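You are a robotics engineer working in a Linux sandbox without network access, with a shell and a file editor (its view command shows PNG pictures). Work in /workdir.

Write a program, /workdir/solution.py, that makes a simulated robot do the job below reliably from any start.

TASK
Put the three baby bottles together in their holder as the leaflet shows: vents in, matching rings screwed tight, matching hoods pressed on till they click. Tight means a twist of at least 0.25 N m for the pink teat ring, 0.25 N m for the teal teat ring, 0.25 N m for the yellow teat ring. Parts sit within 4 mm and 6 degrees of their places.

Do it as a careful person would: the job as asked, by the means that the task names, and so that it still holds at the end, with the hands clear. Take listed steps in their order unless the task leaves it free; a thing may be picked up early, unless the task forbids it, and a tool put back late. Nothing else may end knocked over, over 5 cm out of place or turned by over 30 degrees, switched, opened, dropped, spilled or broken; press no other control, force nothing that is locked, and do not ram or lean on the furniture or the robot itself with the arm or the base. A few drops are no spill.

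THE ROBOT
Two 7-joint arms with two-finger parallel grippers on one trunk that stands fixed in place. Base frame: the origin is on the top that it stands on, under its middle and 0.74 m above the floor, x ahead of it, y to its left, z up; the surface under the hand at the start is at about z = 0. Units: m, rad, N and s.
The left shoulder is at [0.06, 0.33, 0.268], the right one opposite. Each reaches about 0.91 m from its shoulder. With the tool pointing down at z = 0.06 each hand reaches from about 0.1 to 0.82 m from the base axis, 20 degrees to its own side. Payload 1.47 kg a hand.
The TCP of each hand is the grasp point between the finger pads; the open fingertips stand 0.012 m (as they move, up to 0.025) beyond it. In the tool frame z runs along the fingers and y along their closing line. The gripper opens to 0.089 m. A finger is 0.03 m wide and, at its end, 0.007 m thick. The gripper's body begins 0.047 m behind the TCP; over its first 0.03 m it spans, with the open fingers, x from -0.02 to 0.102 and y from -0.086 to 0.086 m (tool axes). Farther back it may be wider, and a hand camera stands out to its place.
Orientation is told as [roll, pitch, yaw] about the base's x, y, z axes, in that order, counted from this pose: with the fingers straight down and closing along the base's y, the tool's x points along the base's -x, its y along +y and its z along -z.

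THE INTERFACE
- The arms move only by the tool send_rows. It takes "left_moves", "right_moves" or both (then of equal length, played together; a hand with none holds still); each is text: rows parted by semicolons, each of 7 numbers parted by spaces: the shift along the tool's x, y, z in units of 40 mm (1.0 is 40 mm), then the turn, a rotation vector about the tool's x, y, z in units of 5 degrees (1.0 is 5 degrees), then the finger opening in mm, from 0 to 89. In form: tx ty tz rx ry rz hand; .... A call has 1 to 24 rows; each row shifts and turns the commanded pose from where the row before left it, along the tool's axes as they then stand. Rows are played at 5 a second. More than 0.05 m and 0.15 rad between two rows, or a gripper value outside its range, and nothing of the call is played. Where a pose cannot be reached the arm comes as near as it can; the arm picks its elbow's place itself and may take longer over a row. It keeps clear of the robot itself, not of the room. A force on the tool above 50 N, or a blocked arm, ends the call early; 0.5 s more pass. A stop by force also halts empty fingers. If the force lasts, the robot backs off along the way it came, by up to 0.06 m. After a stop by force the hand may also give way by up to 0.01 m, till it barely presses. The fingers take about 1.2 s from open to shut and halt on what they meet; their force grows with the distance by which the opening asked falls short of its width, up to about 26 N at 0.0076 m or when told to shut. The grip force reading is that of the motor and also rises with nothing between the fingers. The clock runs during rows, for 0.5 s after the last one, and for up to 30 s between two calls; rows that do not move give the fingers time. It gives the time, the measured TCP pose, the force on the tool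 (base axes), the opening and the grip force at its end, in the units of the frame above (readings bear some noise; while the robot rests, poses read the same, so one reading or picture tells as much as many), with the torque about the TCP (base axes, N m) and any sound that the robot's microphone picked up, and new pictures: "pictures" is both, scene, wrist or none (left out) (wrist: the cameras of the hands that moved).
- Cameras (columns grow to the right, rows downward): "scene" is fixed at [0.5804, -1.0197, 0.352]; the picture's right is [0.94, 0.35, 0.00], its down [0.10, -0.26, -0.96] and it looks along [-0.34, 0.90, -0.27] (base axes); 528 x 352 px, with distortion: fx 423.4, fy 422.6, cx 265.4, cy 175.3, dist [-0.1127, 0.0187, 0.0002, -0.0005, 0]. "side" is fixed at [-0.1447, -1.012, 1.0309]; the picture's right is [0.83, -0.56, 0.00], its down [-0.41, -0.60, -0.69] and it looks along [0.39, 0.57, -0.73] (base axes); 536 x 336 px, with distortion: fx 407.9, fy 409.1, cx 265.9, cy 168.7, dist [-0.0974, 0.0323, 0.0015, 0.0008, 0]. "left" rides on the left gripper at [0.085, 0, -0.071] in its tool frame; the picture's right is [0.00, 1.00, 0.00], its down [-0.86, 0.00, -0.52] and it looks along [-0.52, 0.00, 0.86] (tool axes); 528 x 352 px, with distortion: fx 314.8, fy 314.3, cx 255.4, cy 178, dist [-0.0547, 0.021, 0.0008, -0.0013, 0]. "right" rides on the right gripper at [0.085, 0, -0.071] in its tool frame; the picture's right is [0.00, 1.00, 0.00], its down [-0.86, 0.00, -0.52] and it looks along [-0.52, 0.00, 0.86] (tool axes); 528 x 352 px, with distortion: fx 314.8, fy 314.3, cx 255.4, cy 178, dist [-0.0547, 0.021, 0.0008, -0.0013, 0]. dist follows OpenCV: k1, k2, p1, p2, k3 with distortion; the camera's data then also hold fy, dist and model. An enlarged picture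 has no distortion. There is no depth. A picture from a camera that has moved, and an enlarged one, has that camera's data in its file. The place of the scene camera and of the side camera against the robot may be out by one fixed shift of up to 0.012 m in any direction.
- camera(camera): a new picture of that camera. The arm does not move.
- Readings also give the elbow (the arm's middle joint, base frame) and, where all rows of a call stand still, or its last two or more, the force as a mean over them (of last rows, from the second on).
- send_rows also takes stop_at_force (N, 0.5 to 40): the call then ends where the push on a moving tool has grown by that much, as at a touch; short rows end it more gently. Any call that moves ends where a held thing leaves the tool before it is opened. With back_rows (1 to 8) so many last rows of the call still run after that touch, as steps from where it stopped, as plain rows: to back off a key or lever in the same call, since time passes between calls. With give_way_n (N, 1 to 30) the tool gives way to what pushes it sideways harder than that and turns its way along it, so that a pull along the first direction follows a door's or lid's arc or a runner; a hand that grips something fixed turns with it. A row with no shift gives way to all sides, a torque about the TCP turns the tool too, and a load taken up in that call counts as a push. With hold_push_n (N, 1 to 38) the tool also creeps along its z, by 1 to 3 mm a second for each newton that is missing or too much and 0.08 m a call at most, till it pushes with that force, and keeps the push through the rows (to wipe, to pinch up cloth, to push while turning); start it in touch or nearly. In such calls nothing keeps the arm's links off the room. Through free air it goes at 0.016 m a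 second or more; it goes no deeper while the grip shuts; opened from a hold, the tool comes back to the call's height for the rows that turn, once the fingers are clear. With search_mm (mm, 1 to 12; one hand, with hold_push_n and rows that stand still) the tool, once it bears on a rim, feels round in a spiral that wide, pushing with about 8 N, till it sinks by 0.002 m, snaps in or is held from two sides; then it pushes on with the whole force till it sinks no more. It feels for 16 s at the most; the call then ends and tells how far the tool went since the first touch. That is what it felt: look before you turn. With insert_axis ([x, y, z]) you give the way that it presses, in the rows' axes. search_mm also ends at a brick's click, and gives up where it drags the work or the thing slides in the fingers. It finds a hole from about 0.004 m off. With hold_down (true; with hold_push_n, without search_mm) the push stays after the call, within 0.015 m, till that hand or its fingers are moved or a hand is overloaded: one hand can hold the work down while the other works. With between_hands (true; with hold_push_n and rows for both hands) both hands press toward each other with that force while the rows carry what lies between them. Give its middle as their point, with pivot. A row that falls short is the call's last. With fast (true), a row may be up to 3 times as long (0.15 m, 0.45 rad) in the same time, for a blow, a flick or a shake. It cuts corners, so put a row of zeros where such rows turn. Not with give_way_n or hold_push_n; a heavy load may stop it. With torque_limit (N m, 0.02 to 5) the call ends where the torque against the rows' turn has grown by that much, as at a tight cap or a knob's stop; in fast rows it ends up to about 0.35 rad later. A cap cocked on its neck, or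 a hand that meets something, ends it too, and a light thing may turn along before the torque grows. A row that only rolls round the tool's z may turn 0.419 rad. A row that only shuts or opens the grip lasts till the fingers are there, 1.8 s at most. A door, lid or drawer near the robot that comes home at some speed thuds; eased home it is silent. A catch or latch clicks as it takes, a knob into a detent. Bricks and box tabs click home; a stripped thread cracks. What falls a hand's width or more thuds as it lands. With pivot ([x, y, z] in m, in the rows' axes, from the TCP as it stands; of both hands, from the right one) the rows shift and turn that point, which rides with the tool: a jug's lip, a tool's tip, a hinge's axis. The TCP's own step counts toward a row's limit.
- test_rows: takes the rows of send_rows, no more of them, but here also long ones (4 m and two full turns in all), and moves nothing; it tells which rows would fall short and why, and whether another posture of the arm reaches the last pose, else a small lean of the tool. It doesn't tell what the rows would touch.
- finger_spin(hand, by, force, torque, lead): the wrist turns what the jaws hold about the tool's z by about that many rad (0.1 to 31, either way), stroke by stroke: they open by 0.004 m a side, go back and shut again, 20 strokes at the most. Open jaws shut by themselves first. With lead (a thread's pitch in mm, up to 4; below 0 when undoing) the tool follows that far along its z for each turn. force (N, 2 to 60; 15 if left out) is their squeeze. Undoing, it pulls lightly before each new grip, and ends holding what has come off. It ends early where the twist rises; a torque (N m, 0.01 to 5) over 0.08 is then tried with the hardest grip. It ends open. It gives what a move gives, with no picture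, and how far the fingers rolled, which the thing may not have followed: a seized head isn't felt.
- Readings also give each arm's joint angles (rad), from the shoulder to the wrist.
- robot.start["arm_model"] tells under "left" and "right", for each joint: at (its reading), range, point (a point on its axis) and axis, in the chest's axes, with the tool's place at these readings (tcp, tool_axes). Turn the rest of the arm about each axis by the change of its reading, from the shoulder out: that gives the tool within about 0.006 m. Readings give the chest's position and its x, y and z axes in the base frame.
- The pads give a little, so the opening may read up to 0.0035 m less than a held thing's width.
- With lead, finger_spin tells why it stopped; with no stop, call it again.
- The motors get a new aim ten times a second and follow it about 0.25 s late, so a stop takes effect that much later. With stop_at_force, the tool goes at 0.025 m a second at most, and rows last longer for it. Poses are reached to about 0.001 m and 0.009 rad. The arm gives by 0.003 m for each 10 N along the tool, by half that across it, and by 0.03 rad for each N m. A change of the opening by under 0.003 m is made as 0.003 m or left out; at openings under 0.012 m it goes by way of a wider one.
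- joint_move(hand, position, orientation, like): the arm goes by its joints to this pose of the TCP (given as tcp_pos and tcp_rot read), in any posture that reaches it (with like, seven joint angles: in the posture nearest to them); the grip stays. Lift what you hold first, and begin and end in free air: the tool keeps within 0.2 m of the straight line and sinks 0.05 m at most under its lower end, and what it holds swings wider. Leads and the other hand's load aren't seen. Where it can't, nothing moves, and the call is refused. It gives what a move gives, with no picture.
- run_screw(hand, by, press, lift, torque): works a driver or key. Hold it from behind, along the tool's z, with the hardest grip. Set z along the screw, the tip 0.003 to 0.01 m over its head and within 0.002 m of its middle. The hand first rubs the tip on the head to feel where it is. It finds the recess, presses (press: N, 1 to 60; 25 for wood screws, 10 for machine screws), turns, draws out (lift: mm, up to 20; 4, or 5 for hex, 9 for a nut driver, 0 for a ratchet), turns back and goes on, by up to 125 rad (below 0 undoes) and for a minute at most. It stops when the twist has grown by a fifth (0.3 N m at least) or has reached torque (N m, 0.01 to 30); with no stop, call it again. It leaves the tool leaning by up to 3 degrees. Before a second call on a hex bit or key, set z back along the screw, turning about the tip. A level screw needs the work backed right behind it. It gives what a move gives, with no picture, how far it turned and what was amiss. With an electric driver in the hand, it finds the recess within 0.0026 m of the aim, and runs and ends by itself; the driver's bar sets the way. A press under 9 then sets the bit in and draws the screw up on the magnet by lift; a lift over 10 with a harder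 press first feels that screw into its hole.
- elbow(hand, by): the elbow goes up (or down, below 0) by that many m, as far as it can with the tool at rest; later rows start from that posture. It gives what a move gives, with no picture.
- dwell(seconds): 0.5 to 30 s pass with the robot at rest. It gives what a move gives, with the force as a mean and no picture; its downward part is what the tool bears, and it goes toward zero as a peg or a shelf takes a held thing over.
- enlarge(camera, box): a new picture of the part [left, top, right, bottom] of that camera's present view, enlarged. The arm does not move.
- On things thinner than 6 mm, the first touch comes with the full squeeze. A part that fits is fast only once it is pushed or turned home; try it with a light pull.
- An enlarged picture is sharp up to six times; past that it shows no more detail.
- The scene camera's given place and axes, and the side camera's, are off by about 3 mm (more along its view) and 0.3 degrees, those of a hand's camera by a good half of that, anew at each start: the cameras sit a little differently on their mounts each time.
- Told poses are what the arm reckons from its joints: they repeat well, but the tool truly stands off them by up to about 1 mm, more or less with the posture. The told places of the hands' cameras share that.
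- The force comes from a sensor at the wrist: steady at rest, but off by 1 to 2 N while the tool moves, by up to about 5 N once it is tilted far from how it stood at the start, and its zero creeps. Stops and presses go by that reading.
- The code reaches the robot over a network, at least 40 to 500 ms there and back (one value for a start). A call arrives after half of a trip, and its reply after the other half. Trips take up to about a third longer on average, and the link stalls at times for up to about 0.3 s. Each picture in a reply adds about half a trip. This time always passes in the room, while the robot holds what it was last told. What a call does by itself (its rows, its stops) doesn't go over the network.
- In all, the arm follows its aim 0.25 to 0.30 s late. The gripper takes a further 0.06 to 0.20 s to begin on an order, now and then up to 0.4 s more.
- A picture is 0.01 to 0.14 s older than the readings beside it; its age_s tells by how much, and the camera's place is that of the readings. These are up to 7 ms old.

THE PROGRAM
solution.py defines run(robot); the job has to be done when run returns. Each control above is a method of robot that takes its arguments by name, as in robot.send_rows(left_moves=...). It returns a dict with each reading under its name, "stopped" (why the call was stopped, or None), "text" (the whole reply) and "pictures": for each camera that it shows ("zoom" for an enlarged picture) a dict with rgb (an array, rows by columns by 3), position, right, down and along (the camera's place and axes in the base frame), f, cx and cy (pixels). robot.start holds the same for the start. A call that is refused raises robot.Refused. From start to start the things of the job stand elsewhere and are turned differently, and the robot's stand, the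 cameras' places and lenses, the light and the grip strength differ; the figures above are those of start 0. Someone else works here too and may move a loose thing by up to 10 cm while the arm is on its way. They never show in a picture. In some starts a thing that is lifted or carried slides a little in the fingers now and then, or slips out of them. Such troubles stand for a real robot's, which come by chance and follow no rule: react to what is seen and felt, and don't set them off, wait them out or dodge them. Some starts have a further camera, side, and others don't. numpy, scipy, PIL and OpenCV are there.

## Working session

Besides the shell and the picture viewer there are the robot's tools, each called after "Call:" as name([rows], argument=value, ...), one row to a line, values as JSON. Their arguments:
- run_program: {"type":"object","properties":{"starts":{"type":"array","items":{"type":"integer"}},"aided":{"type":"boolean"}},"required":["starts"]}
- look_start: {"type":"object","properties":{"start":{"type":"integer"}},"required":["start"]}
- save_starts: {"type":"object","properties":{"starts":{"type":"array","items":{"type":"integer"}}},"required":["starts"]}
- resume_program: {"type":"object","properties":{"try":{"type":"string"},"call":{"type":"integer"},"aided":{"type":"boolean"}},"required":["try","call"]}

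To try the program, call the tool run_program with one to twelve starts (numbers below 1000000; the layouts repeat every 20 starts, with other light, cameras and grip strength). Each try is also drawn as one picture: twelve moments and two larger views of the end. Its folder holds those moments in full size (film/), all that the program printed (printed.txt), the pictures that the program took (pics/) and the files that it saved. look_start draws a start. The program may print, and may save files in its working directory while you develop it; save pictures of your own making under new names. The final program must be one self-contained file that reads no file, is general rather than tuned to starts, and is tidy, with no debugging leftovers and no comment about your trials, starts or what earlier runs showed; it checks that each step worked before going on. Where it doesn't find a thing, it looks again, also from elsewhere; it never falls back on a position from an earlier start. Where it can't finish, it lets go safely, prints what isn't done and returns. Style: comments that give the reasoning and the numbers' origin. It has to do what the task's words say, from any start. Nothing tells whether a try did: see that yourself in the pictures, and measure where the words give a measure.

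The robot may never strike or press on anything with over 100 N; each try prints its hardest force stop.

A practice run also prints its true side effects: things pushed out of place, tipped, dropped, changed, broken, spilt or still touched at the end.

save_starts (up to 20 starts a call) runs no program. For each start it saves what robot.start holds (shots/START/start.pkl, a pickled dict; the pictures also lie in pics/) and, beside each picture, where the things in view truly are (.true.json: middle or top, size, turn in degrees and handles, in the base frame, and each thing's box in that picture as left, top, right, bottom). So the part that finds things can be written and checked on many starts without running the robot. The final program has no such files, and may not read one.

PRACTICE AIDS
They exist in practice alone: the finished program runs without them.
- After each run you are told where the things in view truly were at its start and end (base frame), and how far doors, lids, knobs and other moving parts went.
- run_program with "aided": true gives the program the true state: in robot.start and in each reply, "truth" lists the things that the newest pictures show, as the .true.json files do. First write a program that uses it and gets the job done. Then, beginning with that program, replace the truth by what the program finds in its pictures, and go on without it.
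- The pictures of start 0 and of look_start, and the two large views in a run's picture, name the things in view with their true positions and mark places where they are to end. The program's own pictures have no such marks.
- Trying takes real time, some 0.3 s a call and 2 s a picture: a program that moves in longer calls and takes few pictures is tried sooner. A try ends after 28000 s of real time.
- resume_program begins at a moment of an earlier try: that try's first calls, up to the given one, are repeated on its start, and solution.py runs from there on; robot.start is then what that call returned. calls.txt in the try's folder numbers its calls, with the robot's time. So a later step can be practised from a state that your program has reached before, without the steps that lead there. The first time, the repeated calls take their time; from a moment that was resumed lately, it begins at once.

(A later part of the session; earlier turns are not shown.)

```bash
cd /workdir && cat src/10_geometry.py src/20_arms.py
```

```text
import numpy as np
import cv2
from scipy.spatial.transform import Rotation

# ----------------------------------------------------------------------------- geometry

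UP = np.array([0.0, 0.0, 1.0])
TOOL_DOWN = np.diag([-1.0, 1.0, -1.0])  # the tool's axes at roll = pitch = yaw = 0
HANDS = ("left", "right")


def other(hand):
    return "right" if hand == "left" else "left"


def norm(v):
    return np.linalg.norm(v, axis=-1)


def unit(v):
    v = np.asarray(v, float)
    return v / np.maximum(norm(v), 1e-12)[..., None]


def turn(vector):
    """Rotation matrix of a rotation vector."""
    return Rotation.from_rotvec(vector).as_matrix()


def turn_between(Ra, Rb):
    """Rotation vector, in Ra's own axes, that takes Ra to Rb."""
    return Rotation.from_matrix(np.swapaxes(Ra, -1, -2) @ Rb).as_rotvec()


def heading(angle):
    """Level unit vector."""
    angle = np.asarray(angle, float)
    return np.stack([np.cos(angle), np.sin(angle), np.zeros_like(angle)], -1)


def angle_between(a, b):
    return np.arccos(np.clip(np.sum(unit(a) * unit(b), -1), -1, 1))


def wrap(angle):
    return (angle + np.pi) % (2 * np.pi) - np.pi


def frame_about(axis):
    """Axes whose z is the given one and whose y is level."""
    z = unit(axis)
    y = np.cross(UP, z)
    y = unit(y) if norm(y) > 1e-6 else np.array([0.0, 1.0, 0.0])
    return np.column_stack([np.cross(y, z), y, z])


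def axes_from_xz(x, z):
    return np.stack([x, np.cross(z, x), z], -1)


def box_distance(points, centre, axes, half):
    d = np.abs((points - centre) @ axes) - half
    return norm(np.maximum(d, 0)) + np.minimum(d.max(-1), 0)


# ----------------------------------------------------------------------------- the robot's body

# The right arm as spheres (link, x, y, z, radius), from its foot and with all joints at zero,
# laid over pictures of it. The left arm is its mirror image.
ARM_SPHERES = np.array([
    (0, 0, 0, -0.022, 0.068), (0, 0, 0, 0.04, 0.054), (0, 0, 0, 0.08, 0.054), (0, 0, 0, 0.12, 0.054),
    (0, 0, 0, 0.16, 0.054), (0, -0.085, 0, 0.035, 0.035),
    (1, 0, 0, 0.21, 0.054), (1, 0, 0, 0.268, 0.056), (1, 0, 0.035, 0.268, 0.056),
    (2, 0, 0.085, 0.268, 0.055), (2, 0, 0.085, 0.32, 0.05), (2, 0, 0.075, 0.37, 0.052),
    (2, 0, 0.03, 0.385, 0.054), (2, 0, 0, 0.40, 0.056), (2, 0, 0, 0.455, 0.052),
    (3, 0.015, 0, 0.51, 0.054), (3, 0.0525, 0, 0.561, 0.054), (3, 0.0525, -0.03, 0.561, 0.052),
    (4, 0.0525, -0.085, 0.561, 0.048), (4, 0.02, -0.075, 0.60, 0.046), (4, -0.02, -0.035, 0.63, 0.05),
    (4, -0.025, 0, 0.675, 0.047), (4, -0.025, 0, 0.725, 0.044),
    (5, -0.025, 0, 0.775, 0.043), (5, -0.025, -0.035, 0.815, 0.042), (5, -0.025, -0.06, 0.86, 0.038),
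    (5, -0.025, -0.058, 0.9035, 0.043),
    (6, -0.025, 0, 0.9035, 0.045), (6, -0.06, 0, 0.9035, 0.043), (6, -0.101, 0, 0.905, 0.047),
    (6, -0.101, 0, 0.945, 0.043), (7, -0.101, 0, 0.985, 0.044)])

CAMERA_AT = np.array([0.085, 0.0, -0.071])  # the hand camera in the tool frame, as specified
CAMERA_AXES = np.column_stack([(0, 1, 0), unit((-0.86, 0, -0.52)), unit((-0.52, 0, 0.86))])
FULLY_OPEN = 0.089


def finger_reach(opening):
    """How far the fingertips stand beyond the TCP. They swing on 55 mm links, which gives the
    specified 12 mm when open and 25 mm at the most."""
    return np.sqrt(0.055 ** 2 - (opening / 2 - 0.009) ** 2) - 0.030


def hand_spheres(opening):
    """The gripper as spheres (x, y, z, radius) in the tool frame, and which of them are the pads."""
    tip, pad = finger_reach(opening), opening / 2
    # The knuckle's corner lies 50 mm from its hinge, 0.45 rad outside the link to the finger.
    link = np.arctan2(pad - 0.009, tip + 0.030) + 0.45
    hinge, boss = np.array([0.035, -0.091]), np.array([pad + 0.026, tip - 0.061])
    corner = hinge + 0.050 * np.array([np.sin(link), np.cos(link)])
    pads, rest = [], []
    for side in (-1, 1):
        for x in (-0.0122, -0.004, 0.004, 0.0122):
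            pads.append((x, side * (pad + 0.0035), tip - 0.0035, 0.004))
        for back in (0.011, 0.02, 0.029, 0.037):
            pads += [(x, side * (pad + 0.006), tip - back, 0.006) for x in (-0.0105, 0, 0.0105)]
        for x in (-0.008, 0.008):
            rest += [(x, side * (pad + 0.011), tip - 0.046, 0.009), (x, side * boss[0], boss[1], 0.009),
                     (x, side * (pad / 2 + 0.0155), tip / 2 - 0.061, 0.008)]
        for y, z in (corner, (corner + boss) / 2, (corner + hinge) / 2):
            rest.append((0, side * y, z, 0.009))
    rest += [(x, y, -0.060, 0.015) for x in (-0.012, 0.012) for y in (-0.037, -0.013, 0.013, 0.037)]
    rest += [(0, y, -0.085, 0.031) for y in (-0.024, 0, 0.024)]
    rest += [(0, y, -0.118, 0.037) for y in (-0.02, 0.02)] + [(0, 0, -0.150, 0.044)]
    rest += [(-0.043, 0, z, 0.021) for z in (-0.099, -0.119)]  # the box on the gripper's back
    rest += [(0.092, 0, -0.083, 0.021), (0.072, 0, -0.103, 0.010), (0.058, 0, -0.116, 0.010),
             (0.044, 0, -0.128, 0.010)]  # the camera and its bracket
    return np.array(pads + rest), np.arange(len(pads) + len(rest)) < len(pads)


class Arm:
    """Kinematics of one arm, for many postures at once."""

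    def __init__(self, model, chest):
        self.limits = np.array(model["range"], float)
        self._set_joints(np.array(model["point"]) + chest, unit(model["axis"]))
        self.tcp = np.array(model["tcp"]) + chest
        self.tool = Rotation.from_matrix(np.array(model["tool_axes"]).T).as_matrix()
        # The model is given at the start's posture: carry it back to all joints at zero.
        self.tcp, self.tool, points, axes = (a[0] for a in self._chain(-np.array([model["at"]])))
        self._set_joints(points, axes)
        self.foot = self.points[0] * [1, 1, 0]
        self.side = np.sign(self.foot[1])  # +1 for the left arm
        self.link = ARM_SPHERES[:, 0].astype(int)
        self.centres = self.foot + ARM_SPHERES[:, 1:4] * [1, -self.side, 1]
        self.radii = ARM_SPHERES[:, 4]

    def _set_joints(self, points, axes):
        self.points, self.axes = points, axes
        self.cross = np.array([np.cross(np.eye(3), a) for a in axes])

    def _links(self, q):
        """Each link's turn and shift from the zero posture."""
        R, t = [np.tile(np.eye(3), (len(q), 1, 1))], [np.zeros((len(q), 3))]
        sin, cos = np.sin(q)[..., None, None], np.cos(q)[..., None, None]
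        for j, K in enumerate(self.cross):
            joint = R[j] @ self.points[j] + t[j]
            R.append(R[j] @ (np.eye(3) + sin[:, j] * K + (1 - cos[:, j]) * (K @ K)))
            t.append(joint - R[-1] @ self.points[j])
        return np.stack(R, 1), np.stack(t, 1)

    def _chain(self, q):
        R, t = self._links(q)
        points = np.einsum("njab,jb->nja", R[:, :7], self.points) + t[:, :7]
        axes = np.einsum("njab,jb->nja", R[:, :7], self.axes)
        return R[:, 7] @ self.tcp + t[:, 7], R[:, 7] @ self.tool, points, axes

    def pose(self, q):
        p, R = self._chain(np.atleast_2d(q))[:2]
        return (p, R) if np.ndim(q) == 2 else (p[0], R[0])

    def spheres(self, q, on_tool):
        """Centres of the arm's spheres, then of those that ride on the tool, and all radii."""
        R, t = self._links(np.atleast_2d(q))
        arm = np.einsum("nsab,sb->nsa", R[:, self.link], self.centres) + t[:, self.link]
        at_zero = self.tcp + on_tool[:, :3] @ self.tool.T
        hand = at_zero @ np.swapaxes(R[:, 7], 1, 2) + t[:, 7, None]
        return np.concatenate([arm, hand], 1), np.concatenate([self.radii, on_tool[:, 3]])

    def follow(self, p, R, q, steps=6, swivel=1.0):
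        """Least joint motion from postures q to poses (p, R), which is how the arm follows rows.
        A small swivel keeps joint 3, and with it the elbow's lean. Also tells which got there."""
        q, weight = np.array(q, float), np.array([1, 1, swivel, 1, 1, 1, 1.0])
        for step in range(steps + 1):
            at, axes_now, points, axes = self._chain(q)
            miss = Rotation.from_matrix(R @ np.swapaxes(axes_now, 1, 2)).as_rotvec()
            miss = np.hstack([p - at, 0.3 * miss])  # 0.3 m makes turns comparable to shifts
            if step == steps or norm(miss).max() < 2e-5:
                return q, norm(miss) < 5e-4
            J = np.concatenate([np.cross(axes, at[:, None] - points), 0.3 * axes], 2) * weight[:, None]
            gain = np.linalg.solve(np.swapaxes(J, 1, 2) @ J + 2e-5 * np.eye(6), miss[..., None])
            dq = (J @ gain)[..., 0] * weight
            q += dq * np.minimum(1, 0.5 / np.maximum(np.abs(dq).max(1), 1e-9))[:, None]

    def solve(self, p, R, swivels=(0.0,), flips=(1,)):
        """Elbow-up postures for the poses (p, R): (postures, index of each one's pose)."""
        index = np.tile(np.arange(len(p)), len(swivels) * len(flips))
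        swivel = np.repeat(swivels, len(p) * len(flips))
        flip = np.tile(np.repeat(flips, len(p)), len(swivels))
        p, R = p[index], R[index]
        # First guess: a two-link arm reaches the wrist, and the wrist turns as a ball joint.
        upper, fore = self.points[3] - self.points[1], self.points[5] - self.points[3]
        a, b, lean_a, lean_b = norm(upper), norm(fore), np.arctan2(*upper[::2]), np.arctan2(*fore[::2])
        offset = self.tool.T @ (self.points[5] - self.tcp)
        sense = self.axes[0, 2]
        q = np.zeros((len(p), 7))
        q[:, 2] = swivel
        beside = np.zeros((len(p), 3))
        for _ in range(3):
            wrist = p + R[:, :, 2] * offset[2] + beside - self.points[1]
            far = np.clip(norm(wrist), abs(a - b) + 0.02, a + b - 0.002)
            q[:, 1] = (np.arctan2(norm(wrist[:, :2]), wrist[:, 2]) - lean_a
                       - np.arccos((a * a + far * far - b * b) / (2 * a * far)))
            q[:, 3] = np.pi - np.arccos((a * a + b * b - far * far) / (2 * a * b)) + lean_a - lean_b
            q[:, 0], q[:, 4:] = 0, 0
            reached = self._chain(q)[2][:, 5] - self.points[1]
            q[:, 0] = sense * (np.arctan2(wrist[:, 1], wrist[:, 0]) - np.arctan2(reached[:, 1], reached[:, 0]))
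            M = np.swapaxes(self._links(q)[0][:, 4], 1, 2) @ R @ self.tool.T
            q[:, 4] = sense * np.arctan2(flip * M[:, 1, 2], flip * M[:, 0, 2])
            q[:, 5] = flip * np.arccos(np.clip(M[:, 2, 2], -1, 1))
            q[:, 6] = sense * np.arctan2(flip * M[:, 2, 1], -flip * M[:, 2, 0])
            points = self._chain(q)[2]
            beside = points[:, 5] - points[:, 6]
            beside -= R[:, :, 2] * np.sum(beside * R[:, :, 2], 1)[:, None]
        q, good = self.follow(p, R, q, steps=14, swivel=0.2)
        q[:, ::2] = wrap(q[:, ::2])
        good &= self.room(q) > 0
        return q[good], index[good]

    def room(self, q):
        """How far the joints stay from their limits, less a reserve: at a limit the arm would
        swing its elbow instead. The reserve is largest for the rolling joints, which drift most."""
        reserve = np.array([0.15, 0.12, 0.15, 0.05, 0.2, 0.12, 0.25])
        return (np.minimum(q - self.limits[:, 0], self.limits[:, 1] - q) - reserve).min(-1)
```

```bash
cd /workdir && cat src/30_things.py src/50_motion.py
```

```text
# ----------------------------------------------------------------------------- the things of the job


class Shape:
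    """A solid of revolution. Its z runs up its axis, from its lowest point as it is assembled.
    pieces: convex slices, each (is it coloured, [(z, radius), ...]), measured in enlarged pictures.
    waist: (z, radius) of the band that the pads take it by."""

    CELL, SPAN = 0.0005, 0.07

    def __init__(self, name, pieces, waist):
        self.name, self.waist = name, waist
        self.pieces = [(coloured, np.array(rings)) for coloured, rings in pieces]
        self.profile = np.vstack([rings for _, rings in self.pieces])
        self.height, self.radius = self.profile.max(0)
        self.bound = np.hypot(self.height / 2, self.radius)
        # Signed distances in the half plane (z, radius), as a table.
        rows, cols = int((self.height + 2 * self.SPAN) / self.CELL), int((self.radius + self.SPAN) / self.CELL)
        z, r = np.arange(rows) * self.CELL - self.SPAN, np.arange(cols) * self.CELL
        inside = (r < self.radius_at(z)[:, None]).astype(np.uint8)
        self.table = self.CELL * (cv2.distanceTransform(1 - inside, cv2.DIST_L2, 5)
                                  - cv2.distanceTransform(inside, cv2.DIST_L2, 5))

    def radius_at(self, z):
        return np.interp(z, *self.profile.T, left=0, right=0)

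    def spheres(self):
        """Spheres (z, radius) on the axis that cover the part while it is carried."""
        z = np.linspace(0.008, self.height - 0.008, 7)
        return np.column_stack([z, np.maximum(self.radius_at(z - 0.006), self.radius_at(z + 0.006)) + 0.001])


BOTTLE = Shape("bottle", [(True, [(0, 0.0255), (0.003, 0.028), (0.080, 0.028)]),
                          (False, [(0.080, 0.0275), (0.093, 0.027), (0.106, 0.0215)]),
                          (False, [(0.106, 0.0215), (0.118, 0.0215)])], waist=(0.078, 0.028))
VENT = Shape("vent", [(True, [(0, 0.004), (0.061, 0.004)]),
                      (True, [(0.061, 0.004), (0.087, 0.0185), (0.094, 0.0185)]),
                      (True, [(0.094, 0.021), (0.103, 0.021)])], waist=(0.0985, 0.021))
RING = Shape("teat ring", [(True, [(0, 0.0285), (0.0145, 0.0285)]),
                           (True, [(0.0145, 0.0258), (0.022, 0.0258), (0.0245, 0.0235)]),
                           (False, [(0.0245, 0.0185), (0.032, 0.0185), (0.043, 0.007)]),
                           (False, [(0.043, 0.006), (0.057, 0.006), (0.0605, 0.003)])], waist=(0.008, 0.0285))
HOOD = Shape("hood", [(True, [(0, 0.0288), (0.024, 0.0288), (0.047, 0.0195), (0.051, 0.015)])],
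             waist=(0.013, 0.029))
COLOURS = ("pink", "teal", "yellow")


class Part:
    """A bottle, vent, ring or hood, and where it is believed to be."""

    def __init__(self, shape, colour, base, axis=UP):
        self.shape, self.colour = shape, colour
        self.base, self.axis = np.array(base, float), unit(axis)
        self.fitted = False  # is it in its place on the holder?

    def __str__(self):
        return f"{self.colour} {self.shape.name}"

    def at(self, z):
        return self.base + z * self.axis

    @property
    def middle(self):
        return self.at(self.shape.height / 2)

    @property
    def tilt(self):
        return angle_between(self.axis, UP)

    def distance(self, points):
        shape = self.shape
        out = norm(points - self.middle) - shape.bound
        near = out < shape.SPAN
        d = points[near] - self.base
        z = d @ self.axis
        row = np.clip((z + shape.SPAN) / shape.CELL + 0.5, 0, len(shape.table) - 1).astype(int)
        col = np.minimum(norm(d - z[:, None] * self.axis) / shape.CELL + 0.5, shape.table.shape[1] - 1)
        out[near] = np.maximum(out[near], shape.table[row, col.astype(int)])
        return out


class Fixture:
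    """A white thing made of boxes that stands level. Its x runs along its length.
    BOXES: (middle, half sizes, lean about x)."""

    BOXES = ()

    def __init__(self, place, yaw):
        self.base, self.yaw = np.array([place[0], place[1], 0.0]), yaw

    @property
    def axes(self):
        return turn(UP * self.yaw)

    def to_world(self, points):
        return self.base + np.asarray(points, float) @ self.axes.T

    def boxes(self):
        return [(self.to_world(middle), self.axes @ turn([lean, 0, 0]), np.array(half))
                for middle, half, lean in self.BOXES]

    def distance(self, points):
        return np.min([box_distance(points, *box) for box in self.boxes()], 0)


# ----------------------------------------------------------------------------- moving


class Trouble(Exception):
    """A step did not work; whoever catches this looks again and tries anew."""


class Scene:
    """What the arms have to keep clear of."""

    # The clamp and pole between the arms, triangulated from pictures: (middle, half sizes, lean about y).
    MAST = [((0, 0, 0.04), (0.052, 0.052, 0.05), 0), ((-0.028, 0, 0.10), (0.105, 0.03, 0.025), 0),
            ((-0.095, 0, 0.46), (0.02, 0.02, 0.38), -0.253)]
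    # Until the leaflet is found, the far side of the table counts as taken up to above its height.
    UNSEEN = [((0.85, 0, 0), (0.27, 1, 0.29), 0), ((0.85, 0, 0), (0.37, 1, 0.19), 0)]

    def __init__(self):
        self.parts = []
        self.holder = self.stand = self.leaflet = None

    def things(self):
        return self.parts + [f for f in (self.holder, self.stand, self.leaflet) if f]

    def distance(self, points, skip=()):
        """From each point to the nearest thing, up to 0.15 m; the table itself is not counted."""
        out = np.full(points.shape[:-1], 0.15)
        for middle, half, lean in self.MAST + ([] if self.leaflet else self.UNSEEN):
            out = np.minimum(out, box_distance(points, middle, turn([0, lean, 0]), half))
        if self.leaflet:
            out = np.minimum(out, self.leaflet.wall_distance(points))
        low = points[..., 2] < 0.36
        for thing in self.things():
            if thing not in skip:
                out[low] = np.minimum(out[low], thing.distance(points[low]))
        return out


def sphere_gaps(a, ra, b, rb):
    """Least gap between two sets of spheres, for each of the leading index's cases."""
    a, b = a.astype(np.float32), b.astype(np.float32)
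    square = (a * a).sum(-1)[..., None] + (b * b).sum(-1)[..., None, :] - 2 * a @ np.swapaxes(b, -1, -2)
    return (np.sqrt(np.maximum(square, 0)) - (ra[:, None] + rb).astype(np.float32)).min((-1, -2))


class Mover:
    """The robot's two arms: where they are, what they hold, and how to move them safely."""

    THING_GAP, ROBOT_GAP = 0.025, 0.025  # kept on the way from one place to the next
    TRAVEL_HEIGHT = 0.14  # above any loose part, even one that someone has moved meanwhile

    def __init__(self, robot, scene):
        self.robot, self.scene, self.state = robot, scene, robot.start
        chest = np.array(robot.start["chest position"])
        self.arms = {h: Arm(robot.start["arm_model"][h], chest) for h in HANDS}
        self.aim = {h: self.pose(h) for h in HANDS}  # the commanded pose, which rows start from
        self.asked = {h: self.opening(h) for h in HANDS}  # the commanded opening
        self.load = {h: None for h in HANDS}  # the part in the hand, placed in the tool's frame
        self.random = np.random.default_rng(0)

    # --- readings

    def pose(self, hand):
        R = Rotation.from_euler("xyz", self.state[hand + "_tcp_rot"]).as_matrix() @ TOOL_DOWN
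        return np.array(self.state[hand + "_tcp_pos"]), R

    def joints(self, hand):
        return np.array(self.state[hand + "_joint angles"])

    def opening(self, hand):
        return self.state[hand + "_opening"]

    def force(self, hand):
        return np.array(self.state[hand + "_wrist_force"])

    def call(self, name, **arguments):
        self.state = getattr(self.robot, name)(**arguments)
        return self.state

    # --- clearances

    def tool_spheres(self, opening, load=None):
        spheres = hand_spheres(opening)[0]
        if load:
            spheres = np.vstack([spheres] + [[*load.at(z), r] for z, r in load.shape.spheres()])
        return spheres

    def body(self, hand):
        """The spheres of an arm as it stands."""
        centres, radii = self.arms[hand].spheres(self.joints(hand), self.tool_spheres(self.opening(hand), self.load[hand]))
        return centres[0], radii

    def robot_gap(self, hand, centres, radii, beside=None):
        """Least gap to the arm's own earlier links and to the other arm (or the spheres given for it)."""
        link = np.append(self.arms[hand].link, np.full(len(radii) - len(ARM_SPHERES), 8))
        gap = sphere_gaps(centres, radii, *(beside or self.body(other(hand))))
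        # The spheres are some 5 mm fatter than the links, which shows where the arm folds up.
        for late, early in ((link >= 5, link <= 2), (link == 8, (link == 3) | (link == 4))):
            gap = np.minimum(gap, 0.012 + sphere_gaps(centres[:, late], radii[late], centres[:, early], radii[early]))
        return gap

    def gaps(self, hand, q, spheres, skip=(), beside=None):
        """For each posture: least gap to the things, to the table and to the robot."""
        centres, radii = self.arms[hand].spheres(q, spheres)
        moving = np.append(self.arms[hand].link >= 2, np.ones(len(spheres), bool))
        things = (self.scene.distance(centres[:, moving], skip) - radii[moving]).min(1)
        table = (centres[:, moving, 2] - radii[moving]).min(1)
        return things, table, self.robot_gap(hand, centres, radii, beside)

    def slack(self, hand, q, spheres=None):
        """By how much each posture is clear enough for travelling."""
        if spheres is None:
            spheres = self.tool_spheres(self.opening(hand), self.load[hand])
        things, table, robot = self.gaps(hand, q, spheres, self.carried())
        return np.minimum.reduce([things - self.THING_GAP, (table - self.TRAVEL_HEIGHT) / 3, robot - self.ROBOT_GAP])

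    def carried(self):
        return [load.part for load in self.load.values() if load]

    # --- travelling by the joints

    def route(self, hand, goal):
        """Postures that lead to the goal in straight joint moves (a two-tree random search), or None."""
        start = self.joints(hand)
        at_ends = self.slack(hand, np.array([start, goal]))

        def between(a, b):
            return a + (b - a) * np.linspace(0, 1, int(np.abs(b - a).max() / 0.04) + 2)[:, None]

        def fine(q):
            # An end may itself be tight; the demand then grows with the distance from it.
            allowed = [s - 0.003 + 0.02 * np.abs(q - e).max(1) for s, e in zip(at_ends, (start, goal))]
            return self.slack(hand, q) >= np.minimum(0, np.minimum(*allowed))

        def grow(tree, towards):
            near = int(np.argmin(norm((np.array([q for q, _ in tree]) - towards) * JOINT_WEIGHTS)))
            line = between(tree[near][0], towards)
            good = fine(line)
            steps = len(line) - 1 if good.all() else np.argmin(good) - 3
            if steps > 0:
                tree.append((line[steps], near))
            return good.all()

        def branch(tree):
            path, i = [], len(tree) - 1
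            while i is not None:
                path.append(tree[i][0])
                i = tree[i][1]
            return path

        trees = [(start, None)], [(goal, None)]
        joined = grow(trees[0], goal)
        for attempt in range(160):
            if joined:
                break
            a, b = trees[attempt % 2], trees[1 - attempt % 2]
            sample = start + (goal - start) * self.random.random(7)
            sample += self.random.normal(size=7) * [1, 1, 0.4, 1, 0.6, 1, 1] * min(0.25 + attempt / 80, 0.9)
            sample[3] -= 0.15  # a straighter elbow lifts the hand
            limits = self.arms[hand].limits
            grow(a, np.clip(sample, limits[:, 0] + 0.2, limits[:, 1] - 0.15))
            joined = grow(b, a[-1][0])
        if not joined:
            return None
        path = branch(trees[0])[::-1] + branch(trees[1])[1:] if len(trees[1]) > 1 else branch(trees[0])[::-1]
        if norm(path[-1] - goal) > 1e-9:
            path.append(goal)
        short = [0]
        while short[-1] < len(path) - 1:
            short.append(next(j for j in range(len(path) - 1, short[-1], -1)
                              if j == short[-1] + 1 or fine(between(path[short[-1]], path[j])).all()))
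        return [path[i] for i in short]

    def legs(self, hand, a, b):
        """Split a joint move till each leg is one that joint_move takes directly: the tool within
        0.2 m of its chord and at most 0.05 m under its lower end (with a quarter in reserve)."""
        p = self.arms[hand].pose(a + (b - a) * np.linspace(0, 1, 11)[:, None])[0]
        chord = p[0] + (p[-1] - p[0]) * np.linspace(0, 1, 11)[:, None]
        if norm(p - chord).max() < 0.15 and p[:, 2].min() > min(p[0, 2], p[-1, 2]) - 0.035:
            return [b]
        return self.legs(hand, a, (a + b) / 2) + self.legs(hand, (a + b) / 2, b)

    def travel(self, hand, goal):
        """Go to a posture along a checked route."""
        path = self.route(hand, goal)
        if path is None:
            raise Trouble(f"no clear way for the {hand} arm")
        for a, b in zip(path, path[1:]):
            for q in self.legs(hand, a, b):
                p, R = self.arms[hand].pose(q)
                try:
                    self.call("joint_move", hand=hand, position=p.tolist(), like=q.tolist(),
                              orientation=Rotation.from_matrix(R @ TOOL_DOWN).as_euler("xyz").tolist())
                except self.robot.Refused as refusal:
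                    raise Trouble(f"the {hand} arm's move was refused: {refusal}")
                self.aim[hand] = self.pose(hand) if self.state["stopped"] else (p, R)
                if self.state["stopped"] or np.abs(self.joints(hand) - q).max() > 0.5:
                    raise Trouble(f"the {hand} arm did not get there: {self.state['stopped']}")

    def park_postures(self, hand):
        """Out to the side with the tool down, turned less or more to the back."""
        arm = self.arms[hand]
        wrist = np.clip(self.joints(hand)[6], -2.5, 2.5)
        return np.array([[arm.side * arm.axes[0, 2] * swing, -0.35, 0, 2.05, 0, 1.44, wrist] for swing in (1.35, 1.9, 2.5)])

    def park(self, hand, choice=0):
        goal = self.park_postures(hand)[choice]
        if np.abs(self.joints(hand) - goal).max() > 0.2:
            self.travel(hand, goal)

    # --- straight moves by rows

    def rows(self, hand, p=None, R=None, step=0.04, turn_step=0.13, least=1, **options):
        """Move the tool straight to (p, R). Gives why the call stopped, or None."""
        p0, R0 = self.aim[hand]
        p, R = p0 if p is None else p, R0 if R is None else R
        return self.play(hand, p - p0, turn_between(R0, R), step, turn_step, least, **options)

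    def play(self, hand, shift, spin, step=0.04, turn_step=0.13, least=1, **options):
        """Shift (base axes) and spin (tool axes) the tool at an even pace."""
        count = int(max(least, np.ceil(norm(shift) / step), np.ceil(norm(spin) / turn_step)))
        for first in range(0, count, 24):
            p, R = self.aim[hand]
            lines = []
            for _ in range(min(24, count - first)):
                numbers = [*(R.T @ shift / count / 0.04), *(np.degrees(spin) / count / 5), self.asked[hand] * 1000]
                lines.append(" ".join(f"{n:.5f}" for n in numbers))
                p, R = p + shift / count, R @ turn(spin / count)
            self.call("send_rows", **{hand + "_moves": ";".join(lines)}, **options)
            # After a stop or a held push, the robot's aim is about where the tool is.
            self.aim[hand] = self.pose(hand) if self.state["stopped"] or "hold_push_n" in options else (p, R)
            if self.state["stopped"]:
                return self.state["stopped"]

    def arrived(self, hand, within=0.003):
        p, R = self.pose(hand)
        return norm(p - self.aim[hand][0]) < within and norm(turn_between(R, self.aim[hand][1])) < 0.04

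    def slide(self, hand, p=None, R=None, **options):
        """A straight move that has to get there. Rows that the robot can't follow end short silently."""
        stopped = self.rows(hand, p, R, **options)
        if stopped or not self.arrived(hand):
            self.aim[hand] = self.pose(hand)
            raise Trouble(f"the {hand} hand did not get there: {stopped or 'out of reach'}")

    def grip(self, hand, opening):
        self.asked[hand] = min(opening, FULLY_OPEN)
        self.rows(hand)


JOINT_WEIGHTS = np.array([1.5, 1.5, 1.0, 1.0, 0.6, 0.6, 0.35])  # how much of the arm each joint swings


def camera_poses(place, along, rolls):
    """Tool poses that put the hand camera at a place, looking along a direction. At roll 0 the
    picture's bottom, where the fingers show, is its far side."""
    along = unit(along)
    right = unit(np.cross(UP, along))
    right = right * np.cos(rolls)[:, None] + np.cross(along, right) * np.sin(rolls)[:, None]
    R = axes_from_xz(right, np.broadcast_to(along, right.shape)) @ CAMERA_AXES.T
    return place - R @ CAMERA_AT, R
```

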